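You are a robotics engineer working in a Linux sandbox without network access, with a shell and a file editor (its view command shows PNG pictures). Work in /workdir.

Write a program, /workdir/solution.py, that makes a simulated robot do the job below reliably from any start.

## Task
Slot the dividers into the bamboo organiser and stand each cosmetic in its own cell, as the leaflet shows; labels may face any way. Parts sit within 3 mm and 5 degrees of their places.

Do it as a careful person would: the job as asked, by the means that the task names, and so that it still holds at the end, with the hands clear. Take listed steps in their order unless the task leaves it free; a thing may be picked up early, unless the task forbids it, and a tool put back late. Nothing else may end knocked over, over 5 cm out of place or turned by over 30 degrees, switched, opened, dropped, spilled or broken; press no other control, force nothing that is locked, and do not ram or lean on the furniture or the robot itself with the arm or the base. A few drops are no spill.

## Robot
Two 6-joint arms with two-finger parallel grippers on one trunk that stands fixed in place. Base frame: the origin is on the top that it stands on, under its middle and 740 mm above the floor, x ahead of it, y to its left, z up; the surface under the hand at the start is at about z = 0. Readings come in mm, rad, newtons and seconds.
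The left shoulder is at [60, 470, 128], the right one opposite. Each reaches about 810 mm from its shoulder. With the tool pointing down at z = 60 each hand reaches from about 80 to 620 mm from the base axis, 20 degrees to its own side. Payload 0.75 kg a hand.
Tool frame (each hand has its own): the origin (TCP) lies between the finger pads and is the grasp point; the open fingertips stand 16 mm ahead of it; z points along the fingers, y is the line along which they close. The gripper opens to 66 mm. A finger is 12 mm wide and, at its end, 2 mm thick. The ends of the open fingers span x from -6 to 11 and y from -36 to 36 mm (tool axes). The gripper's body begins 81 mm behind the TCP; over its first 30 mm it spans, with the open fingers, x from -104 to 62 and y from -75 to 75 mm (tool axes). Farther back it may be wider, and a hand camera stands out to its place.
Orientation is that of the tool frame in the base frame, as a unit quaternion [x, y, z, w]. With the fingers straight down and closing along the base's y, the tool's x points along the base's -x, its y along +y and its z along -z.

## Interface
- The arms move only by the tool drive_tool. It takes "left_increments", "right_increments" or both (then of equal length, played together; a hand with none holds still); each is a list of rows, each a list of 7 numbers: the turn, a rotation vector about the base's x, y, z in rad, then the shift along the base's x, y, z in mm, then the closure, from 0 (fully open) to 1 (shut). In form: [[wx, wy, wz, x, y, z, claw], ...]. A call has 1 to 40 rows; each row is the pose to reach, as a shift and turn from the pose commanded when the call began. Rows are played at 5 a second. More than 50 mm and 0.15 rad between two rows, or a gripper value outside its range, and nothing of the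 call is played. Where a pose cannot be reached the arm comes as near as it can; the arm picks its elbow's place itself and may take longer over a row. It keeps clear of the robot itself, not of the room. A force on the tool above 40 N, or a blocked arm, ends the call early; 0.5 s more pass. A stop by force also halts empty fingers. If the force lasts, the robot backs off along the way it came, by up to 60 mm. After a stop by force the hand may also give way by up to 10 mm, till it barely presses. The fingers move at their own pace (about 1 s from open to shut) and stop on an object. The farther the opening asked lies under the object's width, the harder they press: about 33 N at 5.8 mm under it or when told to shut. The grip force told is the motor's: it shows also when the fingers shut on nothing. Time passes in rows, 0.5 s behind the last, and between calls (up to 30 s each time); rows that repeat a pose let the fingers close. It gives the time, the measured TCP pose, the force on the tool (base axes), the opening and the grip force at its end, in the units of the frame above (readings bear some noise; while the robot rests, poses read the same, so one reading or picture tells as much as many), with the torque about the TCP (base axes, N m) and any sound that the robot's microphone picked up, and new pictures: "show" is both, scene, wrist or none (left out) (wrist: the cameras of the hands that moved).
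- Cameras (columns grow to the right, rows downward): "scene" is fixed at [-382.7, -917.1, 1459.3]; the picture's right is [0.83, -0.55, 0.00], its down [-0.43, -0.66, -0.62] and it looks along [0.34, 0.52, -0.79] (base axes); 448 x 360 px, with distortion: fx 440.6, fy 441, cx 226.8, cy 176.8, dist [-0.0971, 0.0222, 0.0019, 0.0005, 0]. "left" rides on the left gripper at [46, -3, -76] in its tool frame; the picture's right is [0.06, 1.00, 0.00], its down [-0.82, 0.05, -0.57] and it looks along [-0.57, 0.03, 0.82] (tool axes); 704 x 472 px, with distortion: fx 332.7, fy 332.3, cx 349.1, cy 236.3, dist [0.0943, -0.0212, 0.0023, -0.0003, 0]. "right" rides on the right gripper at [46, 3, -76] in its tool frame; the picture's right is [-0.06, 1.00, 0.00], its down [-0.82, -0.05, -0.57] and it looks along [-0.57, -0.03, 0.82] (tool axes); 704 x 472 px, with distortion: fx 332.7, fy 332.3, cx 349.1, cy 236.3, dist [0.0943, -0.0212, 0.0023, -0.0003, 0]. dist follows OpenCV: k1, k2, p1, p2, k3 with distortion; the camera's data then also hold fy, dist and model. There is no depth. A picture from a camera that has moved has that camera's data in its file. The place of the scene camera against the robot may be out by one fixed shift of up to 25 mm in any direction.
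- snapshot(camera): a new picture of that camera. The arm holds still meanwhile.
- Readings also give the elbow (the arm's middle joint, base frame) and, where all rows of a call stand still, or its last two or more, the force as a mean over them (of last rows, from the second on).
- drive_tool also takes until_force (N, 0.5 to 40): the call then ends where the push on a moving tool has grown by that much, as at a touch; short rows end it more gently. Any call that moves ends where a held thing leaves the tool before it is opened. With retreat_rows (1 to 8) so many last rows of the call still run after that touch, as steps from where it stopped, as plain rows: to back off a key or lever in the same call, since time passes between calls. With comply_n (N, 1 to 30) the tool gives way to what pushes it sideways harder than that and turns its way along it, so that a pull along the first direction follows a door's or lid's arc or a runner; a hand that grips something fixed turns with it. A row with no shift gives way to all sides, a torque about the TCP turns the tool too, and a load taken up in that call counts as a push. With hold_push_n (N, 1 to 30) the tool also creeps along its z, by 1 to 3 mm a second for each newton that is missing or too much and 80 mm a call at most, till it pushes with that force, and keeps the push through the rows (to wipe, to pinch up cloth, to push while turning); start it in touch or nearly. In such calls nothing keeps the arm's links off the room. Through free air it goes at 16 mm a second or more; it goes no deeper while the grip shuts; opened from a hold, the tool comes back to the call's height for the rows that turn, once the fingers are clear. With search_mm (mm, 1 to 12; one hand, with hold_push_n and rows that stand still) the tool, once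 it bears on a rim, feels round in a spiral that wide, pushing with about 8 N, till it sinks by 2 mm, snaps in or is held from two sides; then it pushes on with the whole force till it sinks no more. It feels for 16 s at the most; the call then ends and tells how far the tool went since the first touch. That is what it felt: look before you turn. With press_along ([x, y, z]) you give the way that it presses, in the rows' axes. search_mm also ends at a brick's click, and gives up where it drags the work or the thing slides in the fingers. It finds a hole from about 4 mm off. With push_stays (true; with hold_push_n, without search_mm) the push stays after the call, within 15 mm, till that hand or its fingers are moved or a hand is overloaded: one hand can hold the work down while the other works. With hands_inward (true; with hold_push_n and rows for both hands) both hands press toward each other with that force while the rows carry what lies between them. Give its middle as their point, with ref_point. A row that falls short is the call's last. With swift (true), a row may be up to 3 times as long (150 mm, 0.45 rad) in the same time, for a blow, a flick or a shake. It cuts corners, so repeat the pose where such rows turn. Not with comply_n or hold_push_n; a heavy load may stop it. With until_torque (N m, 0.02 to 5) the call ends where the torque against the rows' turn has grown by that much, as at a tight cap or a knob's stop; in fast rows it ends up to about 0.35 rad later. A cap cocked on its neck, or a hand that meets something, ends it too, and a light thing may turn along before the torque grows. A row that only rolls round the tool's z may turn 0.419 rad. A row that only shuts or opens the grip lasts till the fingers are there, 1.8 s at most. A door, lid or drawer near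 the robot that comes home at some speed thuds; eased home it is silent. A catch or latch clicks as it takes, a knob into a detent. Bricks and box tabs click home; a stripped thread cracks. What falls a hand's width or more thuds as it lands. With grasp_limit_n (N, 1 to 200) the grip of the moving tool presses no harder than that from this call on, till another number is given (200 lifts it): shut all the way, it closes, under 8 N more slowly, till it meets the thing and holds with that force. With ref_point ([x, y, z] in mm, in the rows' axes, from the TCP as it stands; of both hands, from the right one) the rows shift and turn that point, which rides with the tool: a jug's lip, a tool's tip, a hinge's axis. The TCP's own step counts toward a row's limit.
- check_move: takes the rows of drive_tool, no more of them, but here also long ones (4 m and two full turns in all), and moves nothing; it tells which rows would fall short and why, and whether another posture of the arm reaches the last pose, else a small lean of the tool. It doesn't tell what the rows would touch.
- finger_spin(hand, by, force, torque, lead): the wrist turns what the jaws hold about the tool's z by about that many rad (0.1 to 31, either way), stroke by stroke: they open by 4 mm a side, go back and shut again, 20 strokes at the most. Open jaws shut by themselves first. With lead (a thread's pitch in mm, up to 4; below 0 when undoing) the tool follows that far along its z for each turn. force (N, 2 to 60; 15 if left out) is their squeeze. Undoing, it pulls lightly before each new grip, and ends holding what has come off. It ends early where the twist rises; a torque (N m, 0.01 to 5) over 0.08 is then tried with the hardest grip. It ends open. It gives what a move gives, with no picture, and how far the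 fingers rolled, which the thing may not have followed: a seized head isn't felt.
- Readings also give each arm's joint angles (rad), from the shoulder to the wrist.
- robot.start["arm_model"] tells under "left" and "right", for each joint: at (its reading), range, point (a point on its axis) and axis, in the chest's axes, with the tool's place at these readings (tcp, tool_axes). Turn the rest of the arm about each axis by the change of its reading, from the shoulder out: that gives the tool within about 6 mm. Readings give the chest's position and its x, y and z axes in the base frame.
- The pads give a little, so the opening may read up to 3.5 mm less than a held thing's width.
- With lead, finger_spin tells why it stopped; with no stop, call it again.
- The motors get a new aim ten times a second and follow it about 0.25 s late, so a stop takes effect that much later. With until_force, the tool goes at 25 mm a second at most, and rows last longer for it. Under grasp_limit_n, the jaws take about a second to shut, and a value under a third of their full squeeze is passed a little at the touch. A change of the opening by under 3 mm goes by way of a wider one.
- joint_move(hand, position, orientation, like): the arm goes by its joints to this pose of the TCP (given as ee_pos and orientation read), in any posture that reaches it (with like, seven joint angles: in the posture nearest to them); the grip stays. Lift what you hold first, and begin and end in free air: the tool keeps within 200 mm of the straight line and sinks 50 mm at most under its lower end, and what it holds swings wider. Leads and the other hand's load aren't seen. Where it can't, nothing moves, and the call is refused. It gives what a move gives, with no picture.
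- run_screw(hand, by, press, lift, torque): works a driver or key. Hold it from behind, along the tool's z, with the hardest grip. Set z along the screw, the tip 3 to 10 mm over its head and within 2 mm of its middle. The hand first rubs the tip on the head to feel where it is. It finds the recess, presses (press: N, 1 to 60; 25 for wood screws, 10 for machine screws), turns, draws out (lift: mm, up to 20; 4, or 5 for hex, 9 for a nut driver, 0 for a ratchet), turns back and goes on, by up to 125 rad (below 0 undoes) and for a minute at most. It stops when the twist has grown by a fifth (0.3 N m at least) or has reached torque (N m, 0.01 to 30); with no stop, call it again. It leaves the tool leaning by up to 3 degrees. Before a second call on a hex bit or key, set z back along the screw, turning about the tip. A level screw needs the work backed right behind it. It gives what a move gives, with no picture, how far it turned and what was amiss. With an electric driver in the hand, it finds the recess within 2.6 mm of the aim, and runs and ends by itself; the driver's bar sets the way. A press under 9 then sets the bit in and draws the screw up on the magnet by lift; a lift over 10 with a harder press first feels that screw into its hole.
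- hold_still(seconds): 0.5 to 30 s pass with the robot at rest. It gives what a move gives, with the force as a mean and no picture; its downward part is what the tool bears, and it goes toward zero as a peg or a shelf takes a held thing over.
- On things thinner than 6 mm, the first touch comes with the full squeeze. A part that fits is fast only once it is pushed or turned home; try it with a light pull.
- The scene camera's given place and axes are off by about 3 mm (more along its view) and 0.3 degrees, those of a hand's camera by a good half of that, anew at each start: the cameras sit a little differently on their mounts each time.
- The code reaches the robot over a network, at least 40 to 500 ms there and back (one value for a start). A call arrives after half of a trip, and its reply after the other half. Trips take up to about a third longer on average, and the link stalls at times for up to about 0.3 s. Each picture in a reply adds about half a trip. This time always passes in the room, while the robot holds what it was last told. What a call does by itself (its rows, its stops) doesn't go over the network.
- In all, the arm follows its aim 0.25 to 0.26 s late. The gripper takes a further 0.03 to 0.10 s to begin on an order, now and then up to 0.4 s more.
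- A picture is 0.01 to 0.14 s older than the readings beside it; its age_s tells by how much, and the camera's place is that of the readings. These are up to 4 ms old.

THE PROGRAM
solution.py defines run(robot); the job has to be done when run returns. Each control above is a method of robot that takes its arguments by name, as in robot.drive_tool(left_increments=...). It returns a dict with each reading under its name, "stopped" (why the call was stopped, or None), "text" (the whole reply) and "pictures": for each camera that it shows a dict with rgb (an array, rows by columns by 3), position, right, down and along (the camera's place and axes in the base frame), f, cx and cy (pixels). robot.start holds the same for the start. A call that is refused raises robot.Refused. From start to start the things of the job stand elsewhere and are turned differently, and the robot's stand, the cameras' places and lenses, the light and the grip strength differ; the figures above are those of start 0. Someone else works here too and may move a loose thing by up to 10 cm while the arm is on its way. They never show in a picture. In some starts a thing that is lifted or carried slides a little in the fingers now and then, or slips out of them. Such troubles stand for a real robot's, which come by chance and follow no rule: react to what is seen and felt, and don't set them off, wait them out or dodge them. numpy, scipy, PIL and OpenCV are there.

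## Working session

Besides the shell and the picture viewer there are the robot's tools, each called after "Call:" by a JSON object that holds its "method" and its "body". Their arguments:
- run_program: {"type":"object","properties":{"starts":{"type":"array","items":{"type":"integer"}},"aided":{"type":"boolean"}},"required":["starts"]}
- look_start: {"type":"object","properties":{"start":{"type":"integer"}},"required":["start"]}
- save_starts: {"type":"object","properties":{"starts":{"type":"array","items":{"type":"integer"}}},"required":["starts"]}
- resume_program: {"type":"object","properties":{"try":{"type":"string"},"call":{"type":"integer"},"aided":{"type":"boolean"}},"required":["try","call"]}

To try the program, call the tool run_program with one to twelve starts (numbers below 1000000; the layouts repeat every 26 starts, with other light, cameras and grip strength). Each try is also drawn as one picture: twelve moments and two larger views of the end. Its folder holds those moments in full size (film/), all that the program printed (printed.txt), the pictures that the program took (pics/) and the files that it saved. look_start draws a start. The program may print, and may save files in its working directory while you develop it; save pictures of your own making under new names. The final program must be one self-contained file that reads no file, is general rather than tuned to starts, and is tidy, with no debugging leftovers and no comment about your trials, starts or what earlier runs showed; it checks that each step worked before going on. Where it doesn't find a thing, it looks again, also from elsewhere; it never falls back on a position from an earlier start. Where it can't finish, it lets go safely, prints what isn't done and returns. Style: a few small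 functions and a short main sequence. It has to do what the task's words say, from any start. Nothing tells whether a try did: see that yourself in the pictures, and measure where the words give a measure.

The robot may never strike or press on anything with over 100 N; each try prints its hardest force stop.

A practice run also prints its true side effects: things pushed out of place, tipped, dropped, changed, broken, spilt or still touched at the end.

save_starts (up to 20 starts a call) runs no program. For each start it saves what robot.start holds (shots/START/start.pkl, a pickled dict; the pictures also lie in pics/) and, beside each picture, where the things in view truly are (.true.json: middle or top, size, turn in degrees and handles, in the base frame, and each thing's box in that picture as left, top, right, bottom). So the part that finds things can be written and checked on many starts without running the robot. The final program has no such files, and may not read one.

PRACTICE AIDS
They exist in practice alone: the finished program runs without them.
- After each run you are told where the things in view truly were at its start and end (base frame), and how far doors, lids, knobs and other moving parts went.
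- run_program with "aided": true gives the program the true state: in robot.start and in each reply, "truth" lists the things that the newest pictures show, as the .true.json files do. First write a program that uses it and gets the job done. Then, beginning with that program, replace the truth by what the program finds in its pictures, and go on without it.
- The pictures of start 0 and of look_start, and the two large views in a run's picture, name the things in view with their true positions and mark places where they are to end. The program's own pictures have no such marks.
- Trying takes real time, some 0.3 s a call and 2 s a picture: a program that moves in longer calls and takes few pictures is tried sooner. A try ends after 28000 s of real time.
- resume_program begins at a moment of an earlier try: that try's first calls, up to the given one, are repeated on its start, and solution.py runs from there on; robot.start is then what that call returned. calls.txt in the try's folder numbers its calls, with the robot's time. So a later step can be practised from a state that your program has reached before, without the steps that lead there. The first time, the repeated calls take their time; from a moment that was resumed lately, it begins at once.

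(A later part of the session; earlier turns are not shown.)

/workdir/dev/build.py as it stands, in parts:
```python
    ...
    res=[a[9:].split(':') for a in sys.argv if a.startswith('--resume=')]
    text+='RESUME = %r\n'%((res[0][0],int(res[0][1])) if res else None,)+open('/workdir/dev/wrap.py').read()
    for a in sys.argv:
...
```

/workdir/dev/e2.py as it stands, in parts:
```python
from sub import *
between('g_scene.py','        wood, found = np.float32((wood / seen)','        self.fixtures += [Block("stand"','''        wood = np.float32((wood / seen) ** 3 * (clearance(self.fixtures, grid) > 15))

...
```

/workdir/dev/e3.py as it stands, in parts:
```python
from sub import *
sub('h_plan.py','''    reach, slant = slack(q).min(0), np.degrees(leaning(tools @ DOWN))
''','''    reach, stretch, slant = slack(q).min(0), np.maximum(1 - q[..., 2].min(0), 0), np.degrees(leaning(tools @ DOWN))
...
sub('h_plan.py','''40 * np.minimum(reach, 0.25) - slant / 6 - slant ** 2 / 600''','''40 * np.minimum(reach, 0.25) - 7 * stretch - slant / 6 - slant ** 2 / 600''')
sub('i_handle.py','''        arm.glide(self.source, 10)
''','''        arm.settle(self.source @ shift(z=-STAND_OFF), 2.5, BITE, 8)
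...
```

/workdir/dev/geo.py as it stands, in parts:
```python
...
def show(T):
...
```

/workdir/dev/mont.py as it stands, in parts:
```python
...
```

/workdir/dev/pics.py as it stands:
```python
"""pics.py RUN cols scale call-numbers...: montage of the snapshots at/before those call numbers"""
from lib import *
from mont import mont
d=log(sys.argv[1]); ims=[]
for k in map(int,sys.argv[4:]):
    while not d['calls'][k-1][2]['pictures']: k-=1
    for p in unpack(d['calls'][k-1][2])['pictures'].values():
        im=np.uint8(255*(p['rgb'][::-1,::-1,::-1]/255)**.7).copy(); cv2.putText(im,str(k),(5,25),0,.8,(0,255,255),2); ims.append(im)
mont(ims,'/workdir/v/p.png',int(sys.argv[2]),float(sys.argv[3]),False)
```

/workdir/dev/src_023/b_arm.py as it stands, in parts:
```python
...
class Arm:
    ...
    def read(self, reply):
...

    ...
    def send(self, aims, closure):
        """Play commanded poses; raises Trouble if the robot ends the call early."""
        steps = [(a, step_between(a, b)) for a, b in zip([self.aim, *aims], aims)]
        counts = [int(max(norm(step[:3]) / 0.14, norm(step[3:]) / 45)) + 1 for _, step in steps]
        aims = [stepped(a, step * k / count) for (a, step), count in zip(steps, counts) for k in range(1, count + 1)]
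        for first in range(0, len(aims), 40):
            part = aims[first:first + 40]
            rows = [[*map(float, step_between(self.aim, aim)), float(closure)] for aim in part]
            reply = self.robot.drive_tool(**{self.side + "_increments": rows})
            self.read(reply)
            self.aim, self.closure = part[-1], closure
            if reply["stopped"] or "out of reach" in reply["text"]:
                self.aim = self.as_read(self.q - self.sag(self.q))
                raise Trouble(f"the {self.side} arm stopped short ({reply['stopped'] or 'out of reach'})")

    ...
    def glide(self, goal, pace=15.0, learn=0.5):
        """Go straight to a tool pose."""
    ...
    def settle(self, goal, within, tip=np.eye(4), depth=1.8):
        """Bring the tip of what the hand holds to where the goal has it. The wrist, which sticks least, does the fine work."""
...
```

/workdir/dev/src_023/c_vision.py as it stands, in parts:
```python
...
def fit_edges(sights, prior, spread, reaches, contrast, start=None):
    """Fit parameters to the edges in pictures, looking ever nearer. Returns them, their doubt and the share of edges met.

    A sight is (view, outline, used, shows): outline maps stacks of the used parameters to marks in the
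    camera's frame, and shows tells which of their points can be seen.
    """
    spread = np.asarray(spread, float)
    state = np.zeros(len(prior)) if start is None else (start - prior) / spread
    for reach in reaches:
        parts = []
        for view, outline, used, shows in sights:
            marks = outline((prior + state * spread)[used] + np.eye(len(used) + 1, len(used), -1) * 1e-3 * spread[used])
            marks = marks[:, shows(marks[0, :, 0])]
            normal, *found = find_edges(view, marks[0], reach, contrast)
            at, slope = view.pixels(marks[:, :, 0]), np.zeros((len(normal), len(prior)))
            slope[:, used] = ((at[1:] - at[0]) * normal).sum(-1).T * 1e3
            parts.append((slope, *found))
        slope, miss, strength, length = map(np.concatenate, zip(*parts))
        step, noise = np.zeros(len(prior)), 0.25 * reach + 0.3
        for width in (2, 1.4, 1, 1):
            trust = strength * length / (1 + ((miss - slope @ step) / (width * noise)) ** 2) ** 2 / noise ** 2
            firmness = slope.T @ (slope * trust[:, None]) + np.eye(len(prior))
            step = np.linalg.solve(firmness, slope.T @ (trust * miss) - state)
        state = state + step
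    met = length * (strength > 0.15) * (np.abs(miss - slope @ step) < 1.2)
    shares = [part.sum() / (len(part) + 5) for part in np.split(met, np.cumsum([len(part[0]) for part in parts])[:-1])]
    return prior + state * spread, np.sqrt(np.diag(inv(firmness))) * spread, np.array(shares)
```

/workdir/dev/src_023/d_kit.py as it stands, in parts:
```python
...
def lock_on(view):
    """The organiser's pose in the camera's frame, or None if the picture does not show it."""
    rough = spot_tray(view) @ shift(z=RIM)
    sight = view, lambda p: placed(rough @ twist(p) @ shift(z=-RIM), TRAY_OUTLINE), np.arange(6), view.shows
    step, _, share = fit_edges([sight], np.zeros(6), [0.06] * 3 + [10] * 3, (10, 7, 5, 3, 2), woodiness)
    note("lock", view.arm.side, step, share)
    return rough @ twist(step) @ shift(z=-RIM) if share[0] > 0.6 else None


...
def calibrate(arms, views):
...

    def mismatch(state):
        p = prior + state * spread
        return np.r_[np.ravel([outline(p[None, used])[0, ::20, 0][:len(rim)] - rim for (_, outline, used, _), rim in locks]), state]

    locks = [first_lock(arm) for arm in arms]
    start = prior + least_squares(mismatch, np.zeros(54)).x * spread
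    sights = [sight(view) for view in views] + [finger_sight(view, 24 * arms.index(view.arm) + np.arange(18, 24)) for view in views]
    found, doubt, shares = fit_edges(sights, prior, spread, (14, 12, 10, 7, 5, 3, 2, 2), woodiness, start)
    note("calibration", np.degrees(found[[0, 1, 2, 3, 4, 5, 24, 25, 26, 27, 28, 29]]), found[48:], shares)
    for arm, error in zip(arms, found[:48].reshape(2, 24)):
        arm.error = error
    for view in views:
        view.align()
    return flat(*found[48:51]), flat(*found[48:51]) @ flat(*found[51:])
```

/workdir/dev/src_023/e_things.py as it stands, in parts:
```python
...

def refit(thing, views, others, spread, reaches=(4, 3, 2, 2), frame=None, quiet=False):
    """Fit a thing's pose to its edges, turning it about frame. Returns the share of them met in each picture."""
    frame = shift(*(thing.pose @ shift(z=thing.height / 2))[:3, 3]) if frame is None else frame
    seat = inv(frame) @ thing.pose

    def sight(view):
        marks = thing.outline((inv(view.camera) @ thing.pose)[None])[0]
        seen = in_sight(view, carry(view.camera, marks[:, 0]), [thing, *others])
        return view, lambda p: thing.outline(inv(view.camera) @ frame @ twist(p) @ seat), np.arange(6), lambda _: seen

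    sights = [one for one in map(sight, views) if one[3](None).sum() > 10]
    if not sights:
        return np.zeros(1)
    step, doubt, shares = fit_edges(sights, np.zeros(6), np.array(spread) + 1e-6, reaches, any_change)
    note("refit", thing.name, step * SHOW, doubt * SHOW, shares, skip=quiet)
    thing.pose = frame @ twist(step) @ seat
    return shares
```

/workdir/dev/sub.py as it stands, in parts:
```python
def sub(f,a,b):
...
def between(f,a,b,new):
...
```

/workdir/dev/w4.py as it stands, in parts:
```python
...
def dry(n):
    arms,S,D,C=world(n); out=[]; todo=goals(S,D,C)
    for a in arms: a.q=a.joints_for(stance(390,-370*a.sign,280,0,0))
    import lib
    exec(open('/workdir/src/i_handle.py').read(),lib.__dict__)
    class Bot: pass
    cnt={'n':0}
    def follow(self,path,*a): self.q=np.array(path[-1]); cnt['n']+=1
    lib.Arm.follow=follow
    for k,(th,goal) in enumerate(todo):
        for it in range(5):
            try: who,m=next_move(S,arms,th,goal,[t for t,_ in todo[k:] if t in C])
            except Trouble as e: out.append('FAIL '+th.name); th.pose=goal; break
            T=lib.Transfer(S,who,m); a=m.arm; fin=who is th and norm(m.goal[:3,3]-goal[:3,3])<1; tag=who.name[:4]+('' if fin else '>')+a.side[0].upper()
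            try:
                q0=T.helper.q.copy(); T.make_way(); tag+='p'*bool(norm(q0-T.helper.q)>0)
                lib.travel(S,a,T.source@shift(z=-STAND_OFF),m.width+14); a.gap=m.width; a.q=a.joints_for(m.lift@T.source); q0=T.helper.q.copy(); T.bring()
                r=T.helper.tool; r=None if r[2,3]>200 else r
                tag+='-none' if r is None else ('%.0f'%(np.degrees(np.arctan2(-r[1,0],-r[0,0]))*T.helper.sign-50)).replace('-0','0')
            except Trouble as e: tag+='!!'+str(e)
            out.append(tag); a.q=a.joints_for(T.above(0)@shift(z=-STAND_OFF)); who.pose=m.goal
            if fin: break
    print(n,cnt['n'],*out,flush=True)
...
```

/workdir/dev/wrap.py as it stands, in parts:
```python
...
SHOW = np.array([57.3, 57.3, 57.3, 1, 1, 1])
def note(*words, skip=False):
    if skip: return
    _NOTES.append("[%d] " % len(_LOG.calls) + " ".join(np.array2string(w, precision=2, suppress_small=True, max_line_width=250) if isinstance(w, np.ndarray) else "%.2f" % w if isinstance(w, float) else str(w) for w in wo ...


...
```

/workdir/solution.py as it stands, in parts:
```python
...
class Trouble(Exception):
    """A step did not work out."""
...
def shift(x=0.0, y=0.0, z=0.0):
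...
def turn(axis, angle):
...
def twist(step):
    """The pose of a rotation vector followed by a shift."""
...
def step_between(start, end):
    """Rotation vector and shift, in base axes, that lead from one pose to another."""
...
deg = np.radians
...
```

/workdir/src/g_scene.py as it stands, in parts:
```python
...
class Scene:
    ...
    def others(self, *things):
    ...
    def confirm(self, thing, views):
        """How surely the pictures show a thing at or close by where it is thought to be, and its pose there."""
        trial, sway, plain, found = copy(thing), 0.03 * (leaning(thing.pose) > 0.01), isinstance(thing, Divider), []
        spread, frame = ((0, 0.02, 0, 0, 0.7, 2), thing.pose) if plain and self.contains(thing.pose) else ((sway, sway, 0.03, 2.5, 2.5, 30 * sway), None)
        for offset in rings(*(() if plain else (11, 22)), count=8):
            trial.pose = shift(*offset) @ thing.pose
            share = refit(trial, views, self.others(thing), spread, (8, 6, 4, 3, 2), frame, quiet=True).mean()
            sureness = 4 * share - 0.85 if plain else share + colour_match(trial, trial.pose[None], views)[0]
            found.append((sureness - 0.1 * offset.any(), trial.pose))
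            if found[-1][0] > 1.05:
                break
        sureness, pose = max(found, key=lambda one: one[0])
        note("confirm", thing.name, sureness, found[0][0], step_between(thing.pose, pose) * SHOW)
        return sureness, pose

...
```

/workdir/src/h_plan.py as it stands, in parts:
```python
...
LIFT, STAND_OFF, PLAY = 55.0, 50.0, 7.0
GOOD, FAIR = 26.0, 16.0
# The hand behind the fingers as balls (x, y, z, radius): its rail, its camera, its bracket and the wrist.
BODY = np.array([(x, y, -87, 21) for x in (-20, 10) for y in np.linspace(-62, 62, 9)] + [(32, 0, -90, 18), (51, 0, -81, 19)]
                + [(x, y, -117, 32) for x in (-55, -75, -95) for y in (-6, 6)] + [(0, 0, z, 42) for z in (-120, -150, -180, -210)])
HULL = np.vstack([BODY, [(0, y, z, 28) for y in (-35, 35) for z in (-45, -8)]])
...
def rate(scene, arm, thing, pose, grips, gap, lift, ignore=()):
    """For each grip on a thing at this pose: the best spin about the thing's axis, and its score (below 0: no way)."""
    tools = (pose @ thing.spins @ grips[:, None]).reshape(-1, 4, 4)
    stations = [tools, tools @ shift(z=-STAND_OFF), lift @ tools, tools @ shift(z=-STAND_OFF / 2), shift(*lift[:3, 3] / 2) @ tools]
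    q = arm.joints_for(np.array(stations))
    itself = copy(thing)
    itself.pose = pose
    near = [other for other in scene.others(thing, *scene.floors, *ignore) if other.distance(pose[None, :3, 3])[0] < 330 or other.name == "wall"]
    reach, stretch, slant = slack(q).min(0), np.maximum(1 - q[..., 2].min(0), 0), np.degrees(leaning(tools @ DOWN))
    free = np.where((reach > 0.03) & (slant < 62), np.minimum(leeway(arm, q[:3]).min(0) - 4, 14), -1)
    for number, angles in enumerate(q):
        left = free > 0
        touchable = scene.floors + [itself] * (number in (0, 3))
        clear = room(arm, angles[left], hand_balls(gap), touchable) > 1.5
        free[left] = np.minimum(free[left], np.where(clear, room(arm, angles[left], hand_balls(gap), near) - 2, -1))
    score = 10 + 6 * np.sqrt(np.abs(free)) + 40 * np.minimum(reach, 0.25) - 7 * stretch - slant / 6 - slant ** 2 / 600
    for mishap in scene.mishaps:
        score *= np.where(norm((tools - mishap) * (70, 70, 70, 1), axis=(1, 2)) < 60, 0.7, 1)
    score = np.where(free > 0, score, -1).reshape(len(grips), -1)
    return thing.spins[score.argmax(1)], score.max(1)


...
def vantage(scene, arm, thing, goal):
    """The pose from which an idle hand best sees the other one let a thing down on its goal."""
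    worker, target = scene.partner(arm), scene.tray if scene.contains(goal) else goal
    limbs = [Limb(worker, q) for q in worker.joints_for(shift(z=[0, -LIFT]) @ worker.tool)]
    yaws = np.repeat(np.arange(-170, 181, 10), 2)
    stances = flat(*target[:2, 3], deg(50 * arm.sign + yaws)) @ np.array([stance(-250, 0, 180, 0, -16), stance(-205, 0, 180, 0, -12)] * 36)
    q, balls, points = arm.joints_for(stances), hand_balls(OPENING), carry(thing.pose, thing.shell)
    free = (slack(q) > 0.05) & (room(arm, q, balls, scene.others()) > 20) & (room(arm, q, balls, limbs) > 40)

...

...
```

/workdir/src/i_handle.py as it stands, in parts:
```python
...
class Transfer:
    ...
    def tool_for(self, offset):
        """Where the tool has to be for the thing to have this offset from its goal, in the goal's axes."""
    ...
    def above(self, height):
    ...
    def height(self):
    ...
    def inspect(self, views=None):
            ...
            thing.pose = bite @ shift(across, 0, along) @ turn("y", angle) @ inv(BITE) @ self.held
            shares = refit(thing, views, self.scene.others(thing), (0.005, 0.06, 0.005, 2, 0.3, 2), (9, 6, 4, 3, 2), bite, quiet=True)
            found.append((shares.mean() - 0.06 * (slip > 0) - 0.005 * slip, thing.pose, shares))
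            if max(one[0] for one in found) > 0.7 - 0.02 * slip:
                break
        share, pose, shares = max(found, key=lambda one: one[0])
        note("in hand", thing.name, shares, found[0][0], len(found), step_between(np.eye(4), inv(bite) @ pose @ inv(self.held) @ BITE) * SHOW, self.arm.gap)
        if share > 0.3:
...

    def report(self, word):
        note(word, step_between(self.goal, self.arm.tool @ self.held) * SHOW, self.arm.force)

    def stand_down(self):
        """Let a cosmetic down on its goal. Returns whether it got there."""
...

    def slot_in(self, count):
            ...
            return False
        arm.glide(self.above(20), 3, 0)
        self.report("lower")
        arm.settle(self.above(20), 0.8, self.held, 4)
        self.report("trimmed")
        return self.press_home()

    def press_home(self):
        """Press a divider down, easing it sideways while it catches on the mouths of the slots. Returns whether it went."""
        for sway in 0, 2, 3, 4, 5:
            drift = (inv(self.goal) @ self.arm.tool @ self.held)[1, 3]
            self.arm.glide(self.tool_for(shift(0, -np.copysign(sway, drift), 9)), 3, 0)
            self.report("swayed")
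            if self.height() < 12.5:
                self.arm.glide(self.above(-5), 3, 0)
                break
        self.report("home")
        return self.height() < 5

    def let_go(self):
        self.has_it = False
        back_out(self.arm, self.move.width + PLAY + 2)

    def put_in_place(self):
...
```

```bash
cd /workdir; export OMP_NUM_THREADS=1 OPENBLAS_NUM_THREADS=1; python dev/pics.py 025_start206 4 .62 381 382 387 388 395 396 408 409; grep -v -e route -e refit runs/025_start202/notes.txt | sed -n '/^\[198\] BLOCKED/,/PLACED/p' | cut -c1-150; grep -c swayed runs/02[45]*/notes.txt | xargs -n5
```

```text
[198] BLOCKED
[201] in hand short divider [0.64] 0.64 35 [ 0.04 -0.1  -0.09 -0.67 -0.08 -0.37] 3.00
[201] watched [-0.48  7.31  0.4  -4.23 -2.58 54.53] [ 1.1 -1.9 -1.2]
[203] over [-0.14  6.88 -0.09 -2.45  0.01 42.57] [-0.2 -1.  -0.8]
[204] dipped [-0.14  6.69 -0.14 -1.91 -0.14 38.9 ] [-1.7 -0.8  1.4]
[205] glided [ 0.01  6.79 -0.13  0.08 -0.07 35.07] [-3.   4.1 -1.6]
[209] pushed [ 0.51  5.97 -0.01  1.1  -0.03 35.47] [-2.6  3.  -1.2]
[210] glided [-0.17 -0.18  0.1   1.34 -1.19 29.09] [-3.1  1.4 -0.7]
[213] pushed [ 0.39 -0.7   0.03  1.74 -0.25 29.59] [-2.7  3.4 -0.9]
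[214] entered [ 0.1  -0.05 -0.29  1.35 -1.51 22.42] [ 2.  -3.9  0.5]
[216] in hand short divider [0.58] 0.50 105 [ 0.03  0.09 -0.06  0.04 -0.08  0.6 ] 3.00
[216] watched [-0.02 -0.14 -0.19  0.75 -2.99 21.65] [ 2.  -3.9  0.5]
[217] lower [-0.06 -0.    0.08  0.86 -0.07 19.65] [-1.   0.8 -0.7]
[218] trimmed [-0.05  0.    0.07  0.77 -0.07 19.65] [ 0.9 -0.8 -0.4]
[219] swayed [-0.56 -0.31  0.32  1.06 -1.49 16.81] [-1.7  1.1  8.5]
[220] swayed [-0.81 -0.52  0.16  1.24 -1.94 16.79] [-2.3  0.8  7.2]
[221] swayed [-1.02 -0.51 -0.19  1.27 -2.07 16.72] [ 0.1 -2.1  7.2]
[222] swayed [-1.2  -0.74 -0.21  1.39 -2.3  16.78] [ 1.4 -4.4  8.6]
[223] swayed [-1.3  -0.75 -0.32  1.36 -2.04 16.78] [ 0.5 -3.5  7.1]
[223] home [-1.3  -0.75 -0.32  1.36 -2.04 16.78] [ 0.5 -3.5  7.1]
[223] BLOCKED
[226] in hand short divider [0.7] 0.70 2 [-0.01 -2.39 -0.04  0.23 -0.02 -0.51] 3.00
[226] watched [-1.23  1.61  0.03 -0.05 -2.04 54.47] [-0.8  3.6 -1.9]
[231] over [-0.11 -6.74  0.1   2.01  0.54 43.27] [-0.3  2.3 -0.7]
[232] dipped [ 0.19 -6.69  0.04  1.83  1.28 35.99] [-2.2  2.3 -1.9]
[233] glided [-0.06 -6.86  0.23 -0.89 -0.44 35.3 ] [ 0.9 -0.1 -0.6]
[236] pushed [-0.01 -6.37  0.01 -1.06  0.47 35.24] [-1.7  2.5 -2.2]
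[237] glided [ 0.2   0.21  0.27 -1.07  0.74 26.01] [ 4.2 -4.3  0.4]
[244] pushed [-0.02  0.01  0.01 -1.65  0.9  27.21] [ 0.8  2.4 -1.3]
[245] entered [-0.13  0.14  0.09 -2.07  0.86 25.18] [-1.6  4.7 -0.2]
[247] in hand short divider [0.53] 0.53 105 [ 0.04  1.42 -0.07  0.46 -0.03  0.13] 3.00
[247] watched [-0.23 -1.28 -0.16 -0.44 -0.57 24.87] [-1.6  4.7 -0.2]
[248] lower [ 0.36  0.46  0.26 -0.63  0.65 18.95] [ 2.4 -0.8  0. ]
[250] trimmed [ 0.15  0.36  0.   -0.37 -0.31 19.1 ] [-1.8  4.  -2.3]
[251] swayed [ 0.18 -0.02  0.08 -0.08 -0.31  8.  ] [ 1.4 -0.6 -0.9]
[252] home [ 0.02 -0.25  0.1   0.63 -0.8  -0.22] [0.6 1.1 8.9]
[256] confirm short divider 2.28 2.28 [ 0.    0.04  0.    0.    0.46 -0.84]
[256] PLACED short divider True [ 0.    0.04  0.    0.    0.46 -0.84]
runs/024_start102/notes.txt:10 runs/024_start136/notes.txt:5 runs/024_start140/notes.txt:15 runs/024_start144/notes.txt:5 runs/024_start147/notes.txt:5
runs/024_start150/notes.txt:5 runs/024_start8/notes.txt:5 runs/024_start9/notes.txt:5 runs/025_start102/notes.txt:5 runs/025_start200/notes.txt:5
runs/025_start201/notes.txt:6 runs/025_start202/notes.txt:10 runs/025_start203/notes.txt:6 runs/025_start204/notes.txt:5 runs/025_start205/notes.txt:5
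runs/025_start206/notes.txt:6 runs/025_start207/notes.txt:5 runs/025_start208/notes.txt:5 runs/025_start209/notes.txt:5 runs/025_start210/notes.txt:5
```

View /workdir/v/p.png

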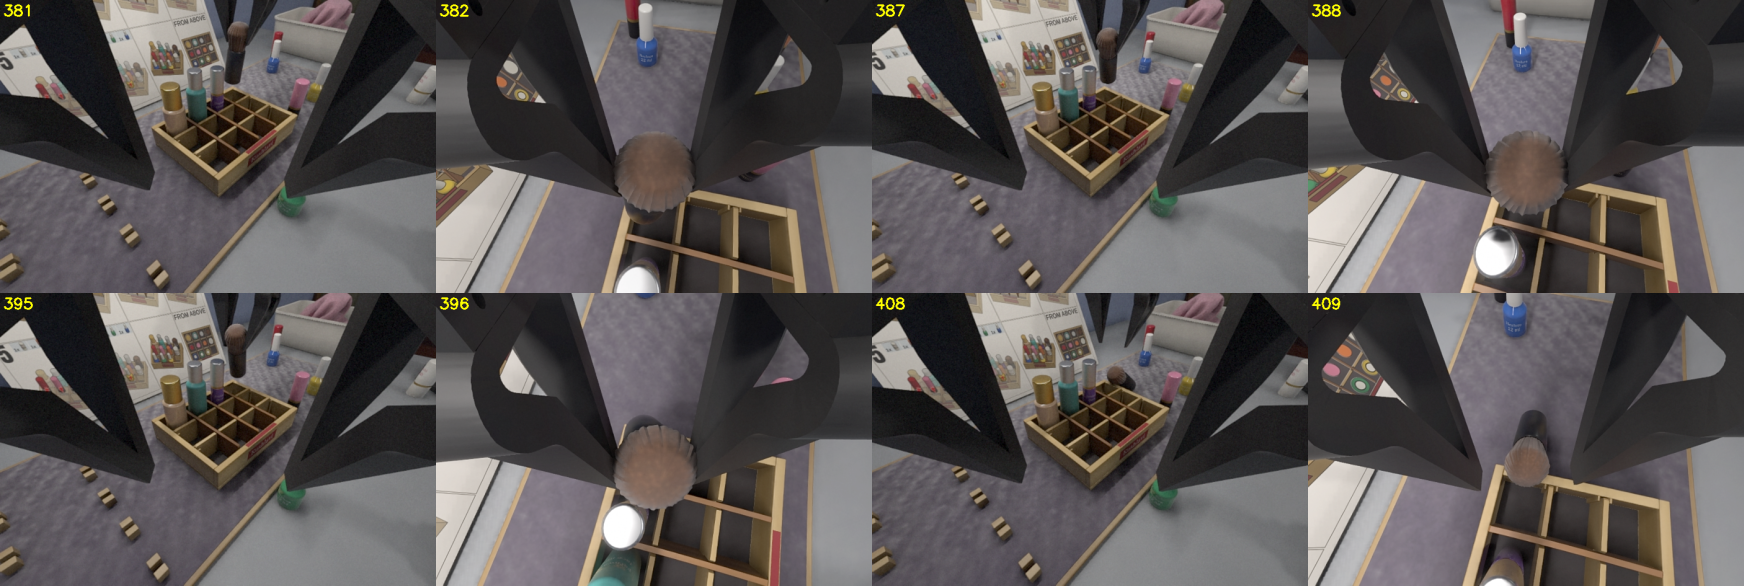

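```bash
cd /workdir; cp -r src dev/src_025; cat > dev/e4.py <<'E'
from sub import *
import re
between('i_handle.py','''        arm.glide(self.above(20), 3, 0)
''','    def let_go(self):','''        return self.press_home()

    def press_home(self):
        """Press a divider down, trying a little to either side while it catches on the slots. Returns whether it went."""
        for across in 0, 1.2, -1.2, 2.4, -2.4:
            over, through = self.tool_for(shift(0, across, [20, 9]))
            self.arm.glide(over, 3, 0)
            self.arm.settle(over, 0.8, self.held, 4)
            self.report("trimmed")
            self.arm.glide(through, 3, 0)
            self.report("swayed")
            if self.height() < 12.5:
                self.arm.glide(self.above(-5), 3, 0)
                break
        self.report("home")
        return self.height() < 5

''')
sub('h_plan.py','''    score = 10 + 6 * np.sqrt(np.abs(free)) + 40 * np.minimum(reach, 0.25) - 7 * stretch - slant / 6 - slant ** 2 / 600
''','''    side_on = np.abs(tools[:, :2, 1] @ turn("z", -arm.sign * WATCH)[:2, 0])
    score = 8.5 + 6 * np.sqrt(np.abs(free)) + 40 * np.minimum(reach, 0.25) + 2 * side_on - 7 * stretch - slant / 6 - slant ** 2 / 600
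''')
sub('h_plan.py','''GOOD, FAIR = 26.0, 16.0
''','''GOOD, FAIR = 26.0, 16.0
# The bearing from which the idle hand usually watches the other.
WATCH = deg(50)
''')
sub('h_plan.py','deg(50 * arm.sign + yaws)','arm.sign * WATCH + deg(yaws)')
# notes only as single strippable lines
between('i_handle.py','    def report(self, word):','    def stand_down(self):','')
f='/workdir/src/i_handle.py'; s=open(f).read(); s=re.sub(r'self\.report\(("\w+")\)',r'note(\1, self)',s); open(f,'w').write(s)
sub('i_handle.py',', bite, quiet=True)',', bite)')
sub('i_handle.py','shares = refit(thing, views, self.scene.others(thing)','share = refit(thing, views, self.scene.others(thing)')
sub('i_handle.py','found.append((shares.mean() - 0.06 * (slip > 0) - 0.005 * slip, thing.pose, shares))','found.append((share - 0.06 * (slip > 0) - 0.005 * slip, thing.pose))')
sub('i_handle.py','share, pose, shares = max(found','share, pose = max(found')
sub('i_handle.py','thing.name, shares, found[0][0]','thing.name, share, found[0][0]')
sub('g_scene.py',', frame, quiet=True).mean()',', frame)')
f='/workdir/src/g_scene.py'; s=open(f).read(); s,n=re.subn(r'(refit\(.*\))\.mean\(\)',r'\1',s); print(n); open(f,'w').write(s)
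sub('e_things.py',', frame=None, quiet=False):',', frame=None):')
sub('e_things.py','Returns the share of them met in each picture.','Returns the share of them that the pictures show.')
sub('e_things.py','return np.zeros(1)','return 0.0')
between('e_things.py','    step, doubt, shares = fit_edges','','''    step, share = fit_edges(sights, np.zeros(6), np.array(spread) + 1e-6, reaches, any_change)
    thing.pose = frame @ twist(step) @ seat
    return share
''')
sub('c_vision.py','Returns them, their doubt and the share of edges met.','Returns them and the share of edges met.')
sub('c_vision.py','return prior + state * spread, np.sqrt(np.diag(inv(firmness))) * spread, np.array(shares)','return prior + state * spread, np.mean(shares)')
sub('d_kit.py','step, _, share = fit_edges','step, share = fit_edges')
sub('d_kit.py','share[0] > 0.6','share > 0.6')
sub('d_kit.py','found, doubt, shares = fit_edges','found, _ = fit_edges')
sub('d_kit.py','found[48:], shares)','found[48:])')
sub('b_arm.py','''            reply = self.robot.drive_tool(**{self.side + "_increments": rows})
''','''            try:
                reply = self.robot.drive_tool(**{self.side + "_increments": rows})
            except self.robot.Refused as refusal:
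                raise Trouble(f"the {self.side} arm refused to move ({refusal})")
''')
f='/workdir/dev/wrap.py'; s=open(f).read()
s=s.replace('''    if skip: return
''','''    if isinstance(words[-1], Transfer):
        t = words[-1]; words = words[0], step_between(t.goal, t.arm.tool @ t.held) * SHOW, t.arm.force
''')
open(f,'w').write(s)
E
cd dev; python e4.py; cd ..; grep -n "refit(\|fit_edges(" src/*.py | cut -c1-200; python dev/build.py --final; python -m pyflakes solution.py 2>&1 | head; awk 'length>150' solution.py | wc -l; awk 'length>140' solution.py | wc -l; awk 'length>120' solution.py | wc -l
```

```text
4
src/c_vision.py:112:def fit_edges(sights, prior, spread, reaches, contrast, start=None):
src/d_kit.py:28:    step, share = fit_edges([sight], np.zeros(6), [0.06] * 3 + [10] * 3, (10, 7, 5, 3, 2), woodiness)
src/d_kit.py:64:    found, _ = fit_edges(sights, prior, spread, (14, 12, 10, 7, 5, 3, 2, 2), woodiness, start)
src/e_things.py:124:def refit(thing, views, others, spread, reaches=(4, 3, 2, 2), frame=None):
src/e_things.py:137:    step, share = fit_edges(sights, np.zeros(6), np.array(spread) + 1e-6, reaches, any_change)
src/g_scene.py:20:            refit(thing, views, [], (0, 0, 0.02, 4, 4, 0), (7, 5, 3, 2))
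src/g_scene.py:63:            return refit(rim, views, hiding, (0, 0, 0.01, 1.5, 1.5, 0.7), (8, 6, 4, 3, 2)), rim.pose
src/g_scene.py:86:            share = refit(trial, views, self.others(thing), spread, (8, 6, 4, 3, 2), frame)
src/g_scene.py:134:            share = refit(thing, views, self.others(thing), spread, (6, 4, 3, 2))
src/g_scene.py:205:            share = refit(thing, views, others, (0.15, 0.08, 0.08, 8, 5, 5), (12, 9, 7, 5, 3, 2), pose @ middle)
src/g_scene.py:226:            return refit(thing, views, self.fixtures + others, (0, 0, 0.02, 2, 5, 0), (6, 4, 3, 2, 2))
src/i_handle.py:135:            share = refit(thing, views, self.scene.others(thing), (0.005, 0.06, 0.005, 2, 0.3, 2), (9, 6, 4, 3, 2), bite)
1581 lines
python3.13: No module named pyflakes
3
10
85
```

```bash
cd /workdir; wc -l solution.py; sed -n 1,420p solution.py
```

```text
1581 solution.py
"""Build the make-up organiser as its leaflet shows: dividers first, then the cosmetics row by row.

Lengths are in mm. A pose is a 4 x 4 matrix in the base frame; most helpers take stacks of them.
"""
from collections import namedtuple
from copy import copy
from itertools import islice, product

import cv2
import numpy as np
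from numpy.linalg import inv, norm
from scipy.optimize import least_squares
from scipy.spatial.transform import Rotation


class Trouble(Exception):
    """A step did not work out."""


def attempt(step, *args):
    """Try a step, and say what went wrong if it did not work out. Returns whether it did."""
    try:
        step(*args)
    except Trouble as trouble:
        print("Trouble:", trouble)
        return False
    return True


# ---------------------------------------------------------------- poses

def shift(x=0.0, y=0.0, z=0.0):
    x, y, z = np.broadcast_arrays(x, y, z)
    pose = np.tile(np.eye(4), x.shape + (1, 1))
    pose[..., :3, 3] = np.stack([x, y, z], -1)
    return pose


def turn(axis, angle):
    i, j = {"x": (1, 2), "y": (2, 0), "z": (0, 1)}[axis]
    pose = np.tile(np.eye(4), np.shape(angle) + (1, 1))
    pose[..., i, i] = pose[..., j, j] = np.cos(angle)
    pose[..., j, i], pose[..., i, j] = np.sin(angle), -np.sin(angle)
    return pose


def flat(x, y, yaw, z=0.0):
    return shift(x, y, z) @ turn("z", yaw)


def twist(step):
    """The pose of a rotation vector followed by a shift."""
    step = np.asarray(step, float)
    pose = shift(*np.moveaxis(step[..., 3:], -1, 0))
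    pose[..., :3, :3] = Rotation.from_rotvec(step[..., :3].reshape(-1, 3)).as_matrix().reshape(step.shape[:-1] + (3, 3))
    return pose


def step_between(start, end):
    """Rotation vector and shift, in base axes, that lead from one pose to another."""
    rotation = Rotation.from_matrix(end[:3, :3] @ start[:3, :3].T).as_rotvec()
    return np.r_[rotation, end[:3, 3] - start[:3, 3]]


def stepped(pose, step):
    moved = twist(step)
    moved[:3, :3], moved[:3, 3] = moved[:3, :3] @ pose[:3, :3], pose[:3, 3] + step[3:]
    return moved


def carry(pose, points):
    return np.asarray(points, float) @ np.swapaxes(pose[..., :3, :3], -1, -2) + pose[..., None, :3, 3]


def rings(*radii, count):
    """The origin, then points in circles around it."""
    angles = np.linspace(0, 2 * np.pi, count, endpoint=False)
    return np.vstack([(0, 0), *(radius * np.c_[np.cos(angles), np.sin(angles)] for radius in radii)])


def unit(vectors):
    return vectors / (norm(vectors, axis=-1, keepdims=True) + 1e-12)


deg = np.radians
DOWN = turn("y", np.pi)


# ---------------------------------------------------------------- arms

UPPER_ARM, FOREARM, HAND, OPENING = shift(59.55, 0, 300), 300.0, 199.7, 66.0
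JOINT_LOW = np.array([-2.95, -1.7, 0.36, -2.0, 0.35, -2.95])
JOINT_HIGH = np.array([2.95, 1.17, 2.95, 2.0, 2.13, 2.95])
FRICTION = np.array([0.0052, 0.0128, 0.0075, 0.002, 0.002, 0.0055])
LEVER = np.array([200.0, 200.0, 200.0, 1.0, 1.0, 1.0])
# How far an arm may differ from its readings: joint offsets, then the seats of its base, its hand and its camera.
ARM_DOUBT = np.r_[0.015, 0.007, 0.005, 0.04, 0.03, 0.04, 0.005, 0.005, 1e-4, 2, 2, 3,
                  0.002, 0.002, 1e-4, 0.8, 0.8, 1.2, 0.003, 0.003, 0.003, 1.5, 1.5, 2.5]


class Arm:
    """One arm. Joint angles are always the motors' readings; poses are true ones unless called as read."""

    def __init__(self, robot, side):
        self.robot, self.side, self.sign = robot, side, 1 if side == "right" else -1
        self.shoulder, self.error, self.closure = shift(60, -470 * self.sign, 128), np.zeros(24), 0.0
        self.read(robot.start)
        self.mount = inv(self.as_read(self.q)) @ camera_pose(robot.start["pictures"][side])
        self.aim = self.as_read(self.q - self.sag(self.q))

    def links(self, q, error=None):
        """Poses of the elbow, the wrist and the tool."""
        error = self.error if error is None else error
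        q, sign, base = np.moveaxis(q + error[..., :6], -1, 0), self.sign, self.shoulder @ twist(error[..., 6:12])
        elbow = base @ turn("z", sign * q[0]) @ turn("y", q[1]) @ UPPER_ARM @ turn("y", q[2])
        wrist = elbow @ shift(z=FOREARM) @ turn("z", sign * q[3]) @ turn("y", q[4])
        return elbow, wrist, wrist @ turn("z", sign * q[5]) @ shift(z=HAND) @ twist(error[..., 12:18])

    def tool_at(self, q):
        return self.links(q)[2]

    def as_read(self, q):
        return self.links(q, np.zeros(24))[2]

    @property
    def tool(self):
        return self.tool_at(self.q)

    def is_at(self, tool):
        return norm(step_between(tool, self.tool) * LEVER) < 30

    def joints_for(self, tool):
        tool = inv(self.shoulder @ twist(self.error[6:12])) @ tool @ inv(twist(self.error[12:18]))
        x, y, z = np.moveaxis(tool[..., :3, 3] - HAND * tool[..., :3, 2], -1, 0)
        upper, crank = norm(UPPER_ARM[:3, 3]), np.arctan2(UPPER_ARM[0, 3], UPPER_ARM[2, 3])
        bend = np.arccos(np.clip((x * x + y * y + z * z - upper ** 2 - FOREARM ** 2) / (2 * upper * FOREARM), -1, 1))
        waist = np.arctan2(y, x)
        lean = np.arctan2(np.hypot(x, y), z) - np.arctan2(FOREARM * np.sin(bend), upper + FOREARM * np.cos(bend))
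        rest = turn("y", -lean - bend) @ turn("z", -waist) @ tool
        return np.stack([self.sign * waist, lean - crank, bend + crank,
                         self.sign * np.arctan2(rest[..., 1, 2], rest[..., 0, 2]),
                         np.arccos(np.clip(rest[..., 2, 2], -1, 1)),
                         self.sign * np.arctan2(rest[..., 2, 1], -rest[..., 2, 0])], -1) - self.error[:6]

    def sag(self, q):
        """How far the soft joints give under the arm's own weight."""
        outward = [np.cos(q[0]), self.sign * np.sin(q[0]), 0]
        elbow, wrist, tool = ((link - self.shoulder)[:3, 3] @ outward for link in self.links(q, np.zeros(24)))
        outer = 0.45 * (elbow + wrist) + 0.5 * wrist + 0.4 * tool
        return np.array([0, 2.7e-5 * (0.4 * elbow + outer), 1.9e-5 * (outer - 1.8 * elbow), 0, 0, 0])

    def read(self, reply):
        tool = shift(*reply[self.side + "_ee_pos"])
        tool[:3, :3] = Rotation.from_quat(reply[self.side + "_orientation"]).as_matrix()
        self.q = np.delete(reply[self.side + "_joint angles"], 2)
        self.refine(tool)
        self.gap, self.force = reply[self.side + "_finger_gap"], np.array(reply[self.side + "_force"])

    def refine(self, tool):
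        """Correct the coarse joint angles by the finer reading of the tool's pose."""
        here = self.as_read(self.q)
        slopes = np.array([step_between(here, near) for near in self.as_read(self.q + 1e-4 * np.eye(6))]) * LEVER / 1e-4
        self.q = self.q + np.linalg.solve(slopes @ slopes.T + 1e4 * np.eye(6), slopes @ (step_between(here, tool) * LEVER))

    def look(self):
        picture = self.robot.snapshot(camera=self.side)["pictures"][self.side]
        self.refine(camera_pose(picture) @ inv(self.mount))
        return View(self, picture)

    def send(self, aims, closure):
        """Play commanded poses; raises Trouble if the robot ends the call early."""
        steps = [(a, step_between(a, b)) for a, b in zip([self.aim, *aims], aims)]
        counts = [int(max(norm(step[:3]) / 0.14, norm(step[3:]) / 45)) + 1 for _, step in steps]
        aims = [stepped(a, step * k / count) for (a, step), count in zip(steps, counts) for k in range(1, count + 1)]
        for first in range(0, len(aims), 40):
            part = aims[first:first + 40]
            rows = [[*map(float, step_between(self.aim, aim)), float(closure)] for aim in part]
            try:
                reply = self.robot.drive_tool(**{self.side + "_increments": rows})
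            except self.robot.Refused as refusal:
                raise Trouble(f"the {self.side} arm refused to move ({refusal})")
            self.read(reply)
            self.aim, self.closure = part[-1], closure
            if reply["stopped"] or "out of reach" in reply["text"]:
                self.aim = self.as_read(self.q - self.sag(self.q))
                raise Trouble(f"the {self.side} arm stopped short ({reply['stopped'] or 'out of reach'})")

    def follow(self, path, pace=30.0, learn=0.5):
        """Go through joint angles at pace mm a row, pushing through the joints' friction and then easing off.

        The share learn of the miss at the end is put down to an error in the commanded pose.
        """
        corners = np.vstack([self.q, path])
        fine = np.vstack([corners[:1], *(np.linspace(a, b, 11)[1:] for a, b in zip(corners, corners[1:]))])
        travel = norm(np.diff(self.tool_at(fine)[:, :3, 3], axis=0), axis=1)
        length = np.r_[0, np.cumsum(np.maximum(travel, 270 * norm(np.diff(fine, axis=0), axis=1)) + 1e-9)]
        stops = np.linspace(0, length[-1], int(length[-1] / pace) + 2)
        way = np.stack([np.interp(stops, length, angles) for angles in fine.T], 1)
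        goals = list(zip(way[1:], FRICTION * np.clip(np.diff(way, axis=0) / 0.001, -1, 1)))
        goals += [goals[-1]] * 2 + [(way[-1], 0)]
        self.send([self.as_read(q - self.sag(q) + push) for q, push in goals], self.closure)
        miss = step_between(self.as_read(way[-1]), self.as_read(self.q))
        self.aim = stepped(self.aim, learn * miss * min(1, 4 / norm(miss * LEVER)))

    def glide(self, goal, pace=15.0, learn=0.5):
        """Go straight to a tool pose."""
        step = step_between(self.tool, goal)
        count = int(norm(step * LEVER) / 15) + 1
        self.follow(self.joints_for(np.array([stepped(self.tool, step * k / count) for k in range(1, count + 1)])), pace, learn)

    def settle(self, goal, within, tip=np.eye(4), depth=1.8):
        """Bring the tip of what the hand holds to where the goal has it. The wrist, which sticks least, does the fine work."""
        for _ in range(7):
            miss = step_between(self.tool @ tip, goal @ tip)
            if abs(miss[5]) > depth or norm(miss[3:5]) > 3.5 or norm(miss[:3]) > 0.03:
                self.glide(goal)
            elif norm(miss[3:5]) > within:
                weights, turns = np.array([25, 25, 80, 1, 1, 0.3]), np.eye(6)[3:]
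                slopes = np.array([step_between(self.tool @ tip, near @ tip) for near in self.tool_at(self.q + 1e-4 * turns)]) / 1e-4
                self.follow([self.q + np.linalg.lstsq((slopes * weights).T, miss * weights, rcond=None)[0] @ turns])
            else:
                return

    def set_gap(self, gap):
        """Open or shut the fingers without moving the hand."""
        self.send([self.aim] * 2, np.clip(1 - gap / OPENING, 0, 1))


def slack(q):
    """How far joint angles stay inside their useful range."""
    return np.minimum(q - JOINT_LOW, JOINT_HIGH - q).min(-1)


# ---------------------------------------------------------------- pictures

# A finger as its camera sees it, in the tool's frame with y counted from the pad.
FINGER = np.array([(-25.7, 6.8, -50.5), (-1.2, 0, 16.6), (9.1, 0, 16.8), (12.3, 11.1, -2.8),
                   (15.5, 22, -22), (32.5, 60, -53.5), (0, 60, -90), (-33, 9, -70)])


def camera_pose(picture):
    pose = shift(*picture["position"])
    pose[:3, :3] = Rotation.from_matrix(np.transpose([picture[axis] for axis in ("right", "down", "along")])).as_matrix()
    return pose


class View:
    """A picture from a hand's camera, with the arm's state when it was taken."""

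    def __init__(self, arm, picture):
        self.arm, self.q, self.gap = arm, arm.q, arm.gap
        self.mount = inv(arm.as_read(arm.q)) @ camera_pose(picture)
        self.rgb, self.dist = np.asarray(picture["rgb"], np.float32), picture["dist"]
        self.focus, self.centre = np.array([picture["f"], picture["fy"]]), np.array([picture["cx"], picture["cy"]])
        self.align()

    def align(self):
        """Place the camera, and mask the fingers, by what is known of the arm."""
        self.camera, self.tool = self.camera_for(self.arm.error), self.arm.tool_at(self.q)
        self.free = np.ones(self.rgb.shape[:2], np.uint8)
        for finger in self.fingers():
            rim = np.linspace(finger, np.roll(finger, -1, 0), 8, axis=1).reshape(-1, 3)
            cv2.fillPoly(self.free, [self.project(carry(self.tool, rim)).astype(np.int32)], 0)
        self.free = cv2.erode(self.free, np.ones((9, 9)), borderType=cv2.BORDER_CONSTANT, borderValue=0)

    def fingers(self):
        return [(FINGER + (0, self.gap / 2, 0)) * (1, side, 1) for side in (-1, 1)]

    def camera_for(self, error):
        return self.arm.links(self.q, error)[2] @ self.mount @ twist(error[..., 18:])

    def pixels(self, points):
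        """Project points of the camera's frame; those far outside its view land far outside the picture."""
        depth = np.maximum(points[..., 2], 0.6 * np.hypot(points[..., 0], points[..., 1]) + 1e-3)
        x, y = points[..., 0] / depth, points[..., 1] / depth
        (k1, k2, p1, p2), r = self.dist[:4], x * x + y * y
        gain = 1 + k1 * r + k2 * r * r + 2 * (p1 * y + p2 * x)
        return np.stack([x * gain + p2 * r, y * gain + p1 * r], -1) * self.focus + self.centre

    def project(self, points):
        return self.pixels(carry(inv(self.camera), points))

    def shows(self, points):
        """Which points of the camera's frame are in the picture and clear of the fingers."""
        return sample(self.free, self.pixels(points)) > 0

    def covers(self, place):
        """Whether the picture shows anything close above a place."""
        return self.shows(carry(inv(self.camera), place + np.mgrid[-20:21:40, -20:21:40, 0:61:30].reshape(3, -1).T)).any()


def sample(image, pixels):
    """Interpolated values of an image at any array of pixels; zero outside it."""
    count = pixels.size // 2
    grid = np.zeros((count // 1024 + 1, 1024, 2), np.float32)
    grid.reshape(-1, 2)[:count] = pixels.reshape(-1, 2)
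    values = cv2.remap(image, grid, None, cv2.INTER_LINEAR)
    return values.reshape(-1, *image.shape[2:])[:count].reshape(pixels.shape[:-1] + image.shape[2:])


# ---------------------------------------------------------------- fitting outlines
# An outline is a list of marks; a mark is three points: on the edge, a little along it, a little inside.

def edge(start, end, inward, step=5.0):
    start, end = np.array(start, float), np.array(end, float)
    count = int(norm(end - start) / step) + 1
    points = start + (end - start) * ((np.arange(count) + 0.5) / count)[:, None]
    return np.stack([points, points + 0.1 * unit(end - start), points + 0.1 * np.array(inward)], 1)


def rectangle(half_x, half_y, z, sense=1, step=5.0):
    return np.vstack([edge((k * half_x, -half_y, z), (k * half_x, half_y, z), (-k * sense, 0, 0), step) for k in (-1, 1)]
                     + [edge((-half_x, k * half_y, z), (half_x, k * half_y, z), (0, -k * sense, 0), step) for k in (-1, 1)])


def placed(pose, outline):
    return carry(pose, outline.reshape(-1, 3)).reshape(pose.shape[:-2] + outline.shape)


def woodiness(colours):
    return colours @ np.array([1.0, 0.0, -0.5], np.float32)


def any_change(colours):
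    return norm(colours, axis=-1) * 0.7


def find_edges(view, marks, reach, contrast):
    """For each mark: its normal, how far along that the nearest edge lies, how strong this is, and the mark's relative length."""
    at, ahead, inside = np.moveaxis(view.pixels(marks), 1, 0)
    along, length = unit(ahead - at), norm(ahead - at, axis=1)
    normal = along[:, ::-1] * [-1, 1]
    normal *= np.sign(((inside - at) * normal).sum(1))[:, None]
    steps = np.arange(-reach - 1, reach + 1.1, 0.5)
    strip = at[:, None, None] + steps[:, None, None] * normal[:, None, None] + np.arange(-2, 3)[:, None] * along[:, None, None]
    profile = sample(view.rgb, strip).mean(2)
    rise, steps = contrast(profile[:, 4:] - profile[:, :-4]), steps[2:-2]
    peak = np.argmax(rise * np.exp(-0.5 * (steps / reach) ** 2), 1)
    inner = np.clip(peak, 1, len(steps) - 2)
    before, top, after = (rise[np.arange(len(at)), inner + k] for k in (-1, 0, 1))
    miss = steps[inner] + 0.25 * np.clip((before - after) / np.minimum(before - 2 * top + after, -1e-6), -2, 2)
    return normal, miss, np.clip((top - 5) / 20, 0, 1) * (peak == inner), length * len(length) / (length.sum() + 1e-9)


def fit_edges(sights, prior, spread, reaches, contrast, start=None):
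    """Fit parameters to the edges in pictures, looking ever nearer. Returns them and the share of edges met.

    A sight is (view, outline, used, shows): outline maps stacks of the used parameters to marks in the
    camera's frame, and shows tells which of their points can be seen.
    """
    spread = np.asarray(spread, float)
    state = np.zeros(len(prior)) if start is None else (start - prior) / spread
    for reach in reaches:
        parts = []
        for view, outline, used, shows in sights:
            marks = outline((prior + state * spread)[used] + np.eye(len(used) + 1, len(used), -1) * 1e-3 * spread[used])
            marks = marks[:, shows(marks[0, :, 0])]
            normal, *found = find_edges(view, marks[0], reach, contrast)
            at, slope = view.pixels(marks[:, :, 0]), np.zeros((len(normal), len(prior)))
            slope[:, used] = ((at[1:] - at[0]) * normal).sum(-1).T * 1e3
            parts.append((slope, *found))
        slope, miss, strength, length = map(np.concatenate, zip(*parts))
        step, noise = np.zeros(len(prior)), 0.25 * reach + 0.3
        for width in (2, 1.4, 1, 1):
            trust = strength * length / (1 + ((miss - slope @ step) / (width * noise)) ** 2) ** 2 / noise ** 2
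            firmness = slope.T @ (slope * trust[:, None]) + np.eye(len(prior))
            step = np.linalg.solve(firmness, slope.T @ (trust * miss) - state)
        state = state + step
    met = length * (strength > 0.15) * (np.abs(miss - slope @ step) < 1.2)
    shares = [part.sum() / (len(part) + 5) for part in np.split(met, np.cumsum([len(part[0]) for part in parts])[:-1])]
    return prior + state * spread, np.mean(shares)


# ---------------------------------------------------------------- the organiser and the calibration

FELT, FLOOR, RIM, PITCH = 8.0, 16.0, 48.0, 44.0
TRAY_OUTLINE = np.vstack([rectangle(72.1, 94.1, RIM), rectangle(63.9, 85.9, RIM, -1)])
BOARD_OUTLINE = rectangle(139.2, 359.4, 7.4, -1)


def spot_tray(view):
    """Search a picture for the organiser's rim; returns its rough pose in the camera's frame."""
    across = np.arange(-300, 300, 2.0)
    grid = np.stack(np.broadcast_arrays(across, across[:, None], RIM), -1)
    x, y = np.abs(np.meshgrid(np.arange(-80, 81, 2.0), np.arange(-102, 103, 2.0)))
    depth = np.maximum(x - 68, y - 90)
    template = ((np.abs(depth) <= 4) - 0.5 * (np.abs(depth) <= 10)).astype(np.float32)
    wood, best = woodiness(view.rgb) * view.free, (-np.inf, None)
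    for plane in flat(320, 0, deg(np.arange(-15, 16, 3.0))[:, None], np.arange(-30, 31, 10.0)).reshape(-1, 4, 4):
        rectified = sample(wood, view.project(carry(plane, grid)))
        _, score, _, (column, row) = cv2.minMaxLoc(cv2.matchTemplate(rectified, template, cv2.TM_CCORR))
        if score > best[0]:
            best = score, plane @ shift(across[column] + 80, across[row] + 102)
    return inv(view.camera) @ best[1]


def lock_on(view):
    """The organiser's pose in the camera's frame, or None if the picture does not show it."""
    rough = spot_tray(view) @ shift(z=RIM)
    sight = view, lambda p: placed(rough @ twist(p) @ shift(z=-RIM), TRAY_OUTLINE), np.arange(6), view.shows
    step, share = fit_edges([sight], np.zeros(6), [0.06] * 3 + [10] * 3, (10, 7, 5, 3, 2), woodiness)
    return rough @ twist(step) @ shift(z=-RIM) if share > 0.6 else None


def finger_sight(view, used):
    """The fingers' own edges, which tell how the camera sits on the hand."""
    marks = np.vstack([np.vstack([edge(0.6 * a + 0.4 * b, b, (0, -a[1], 0), 4), edge(b, c, (0, -a[1], 0), 3), edge(c, d, (30, 0, 0), 4)])
                       for a, b, c, d, *_ in view.fingers()])
    return view, lambda p: placed(inv(view.arm.mount @ twist(p)), marks), used, lambda points: np.full(len(points), True)


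def calibrate(arms, views):
    """Find how both arms differ from their readings, along with the poses of the organiser and its board."""
    prior = np.r_[np.zeros(48), 320, 0, 0, 20, 0, 0]
    spread = np.r_[ARM_DOUBT, ARM_DOUBT, 200, 200, 0.2, 3, 3, 0.01]

    def sight(view):
        def outline(p):
            tray = inv(view.camera_for(p[:, :24])) @ flat(*p[:, 24:27].T)
            return np.concatenate([placed(tray, TRAY_OUTLINE), placed(tray @ flat(*p[:, 27:].T), BOARD_OUTLINE)], 1)
```

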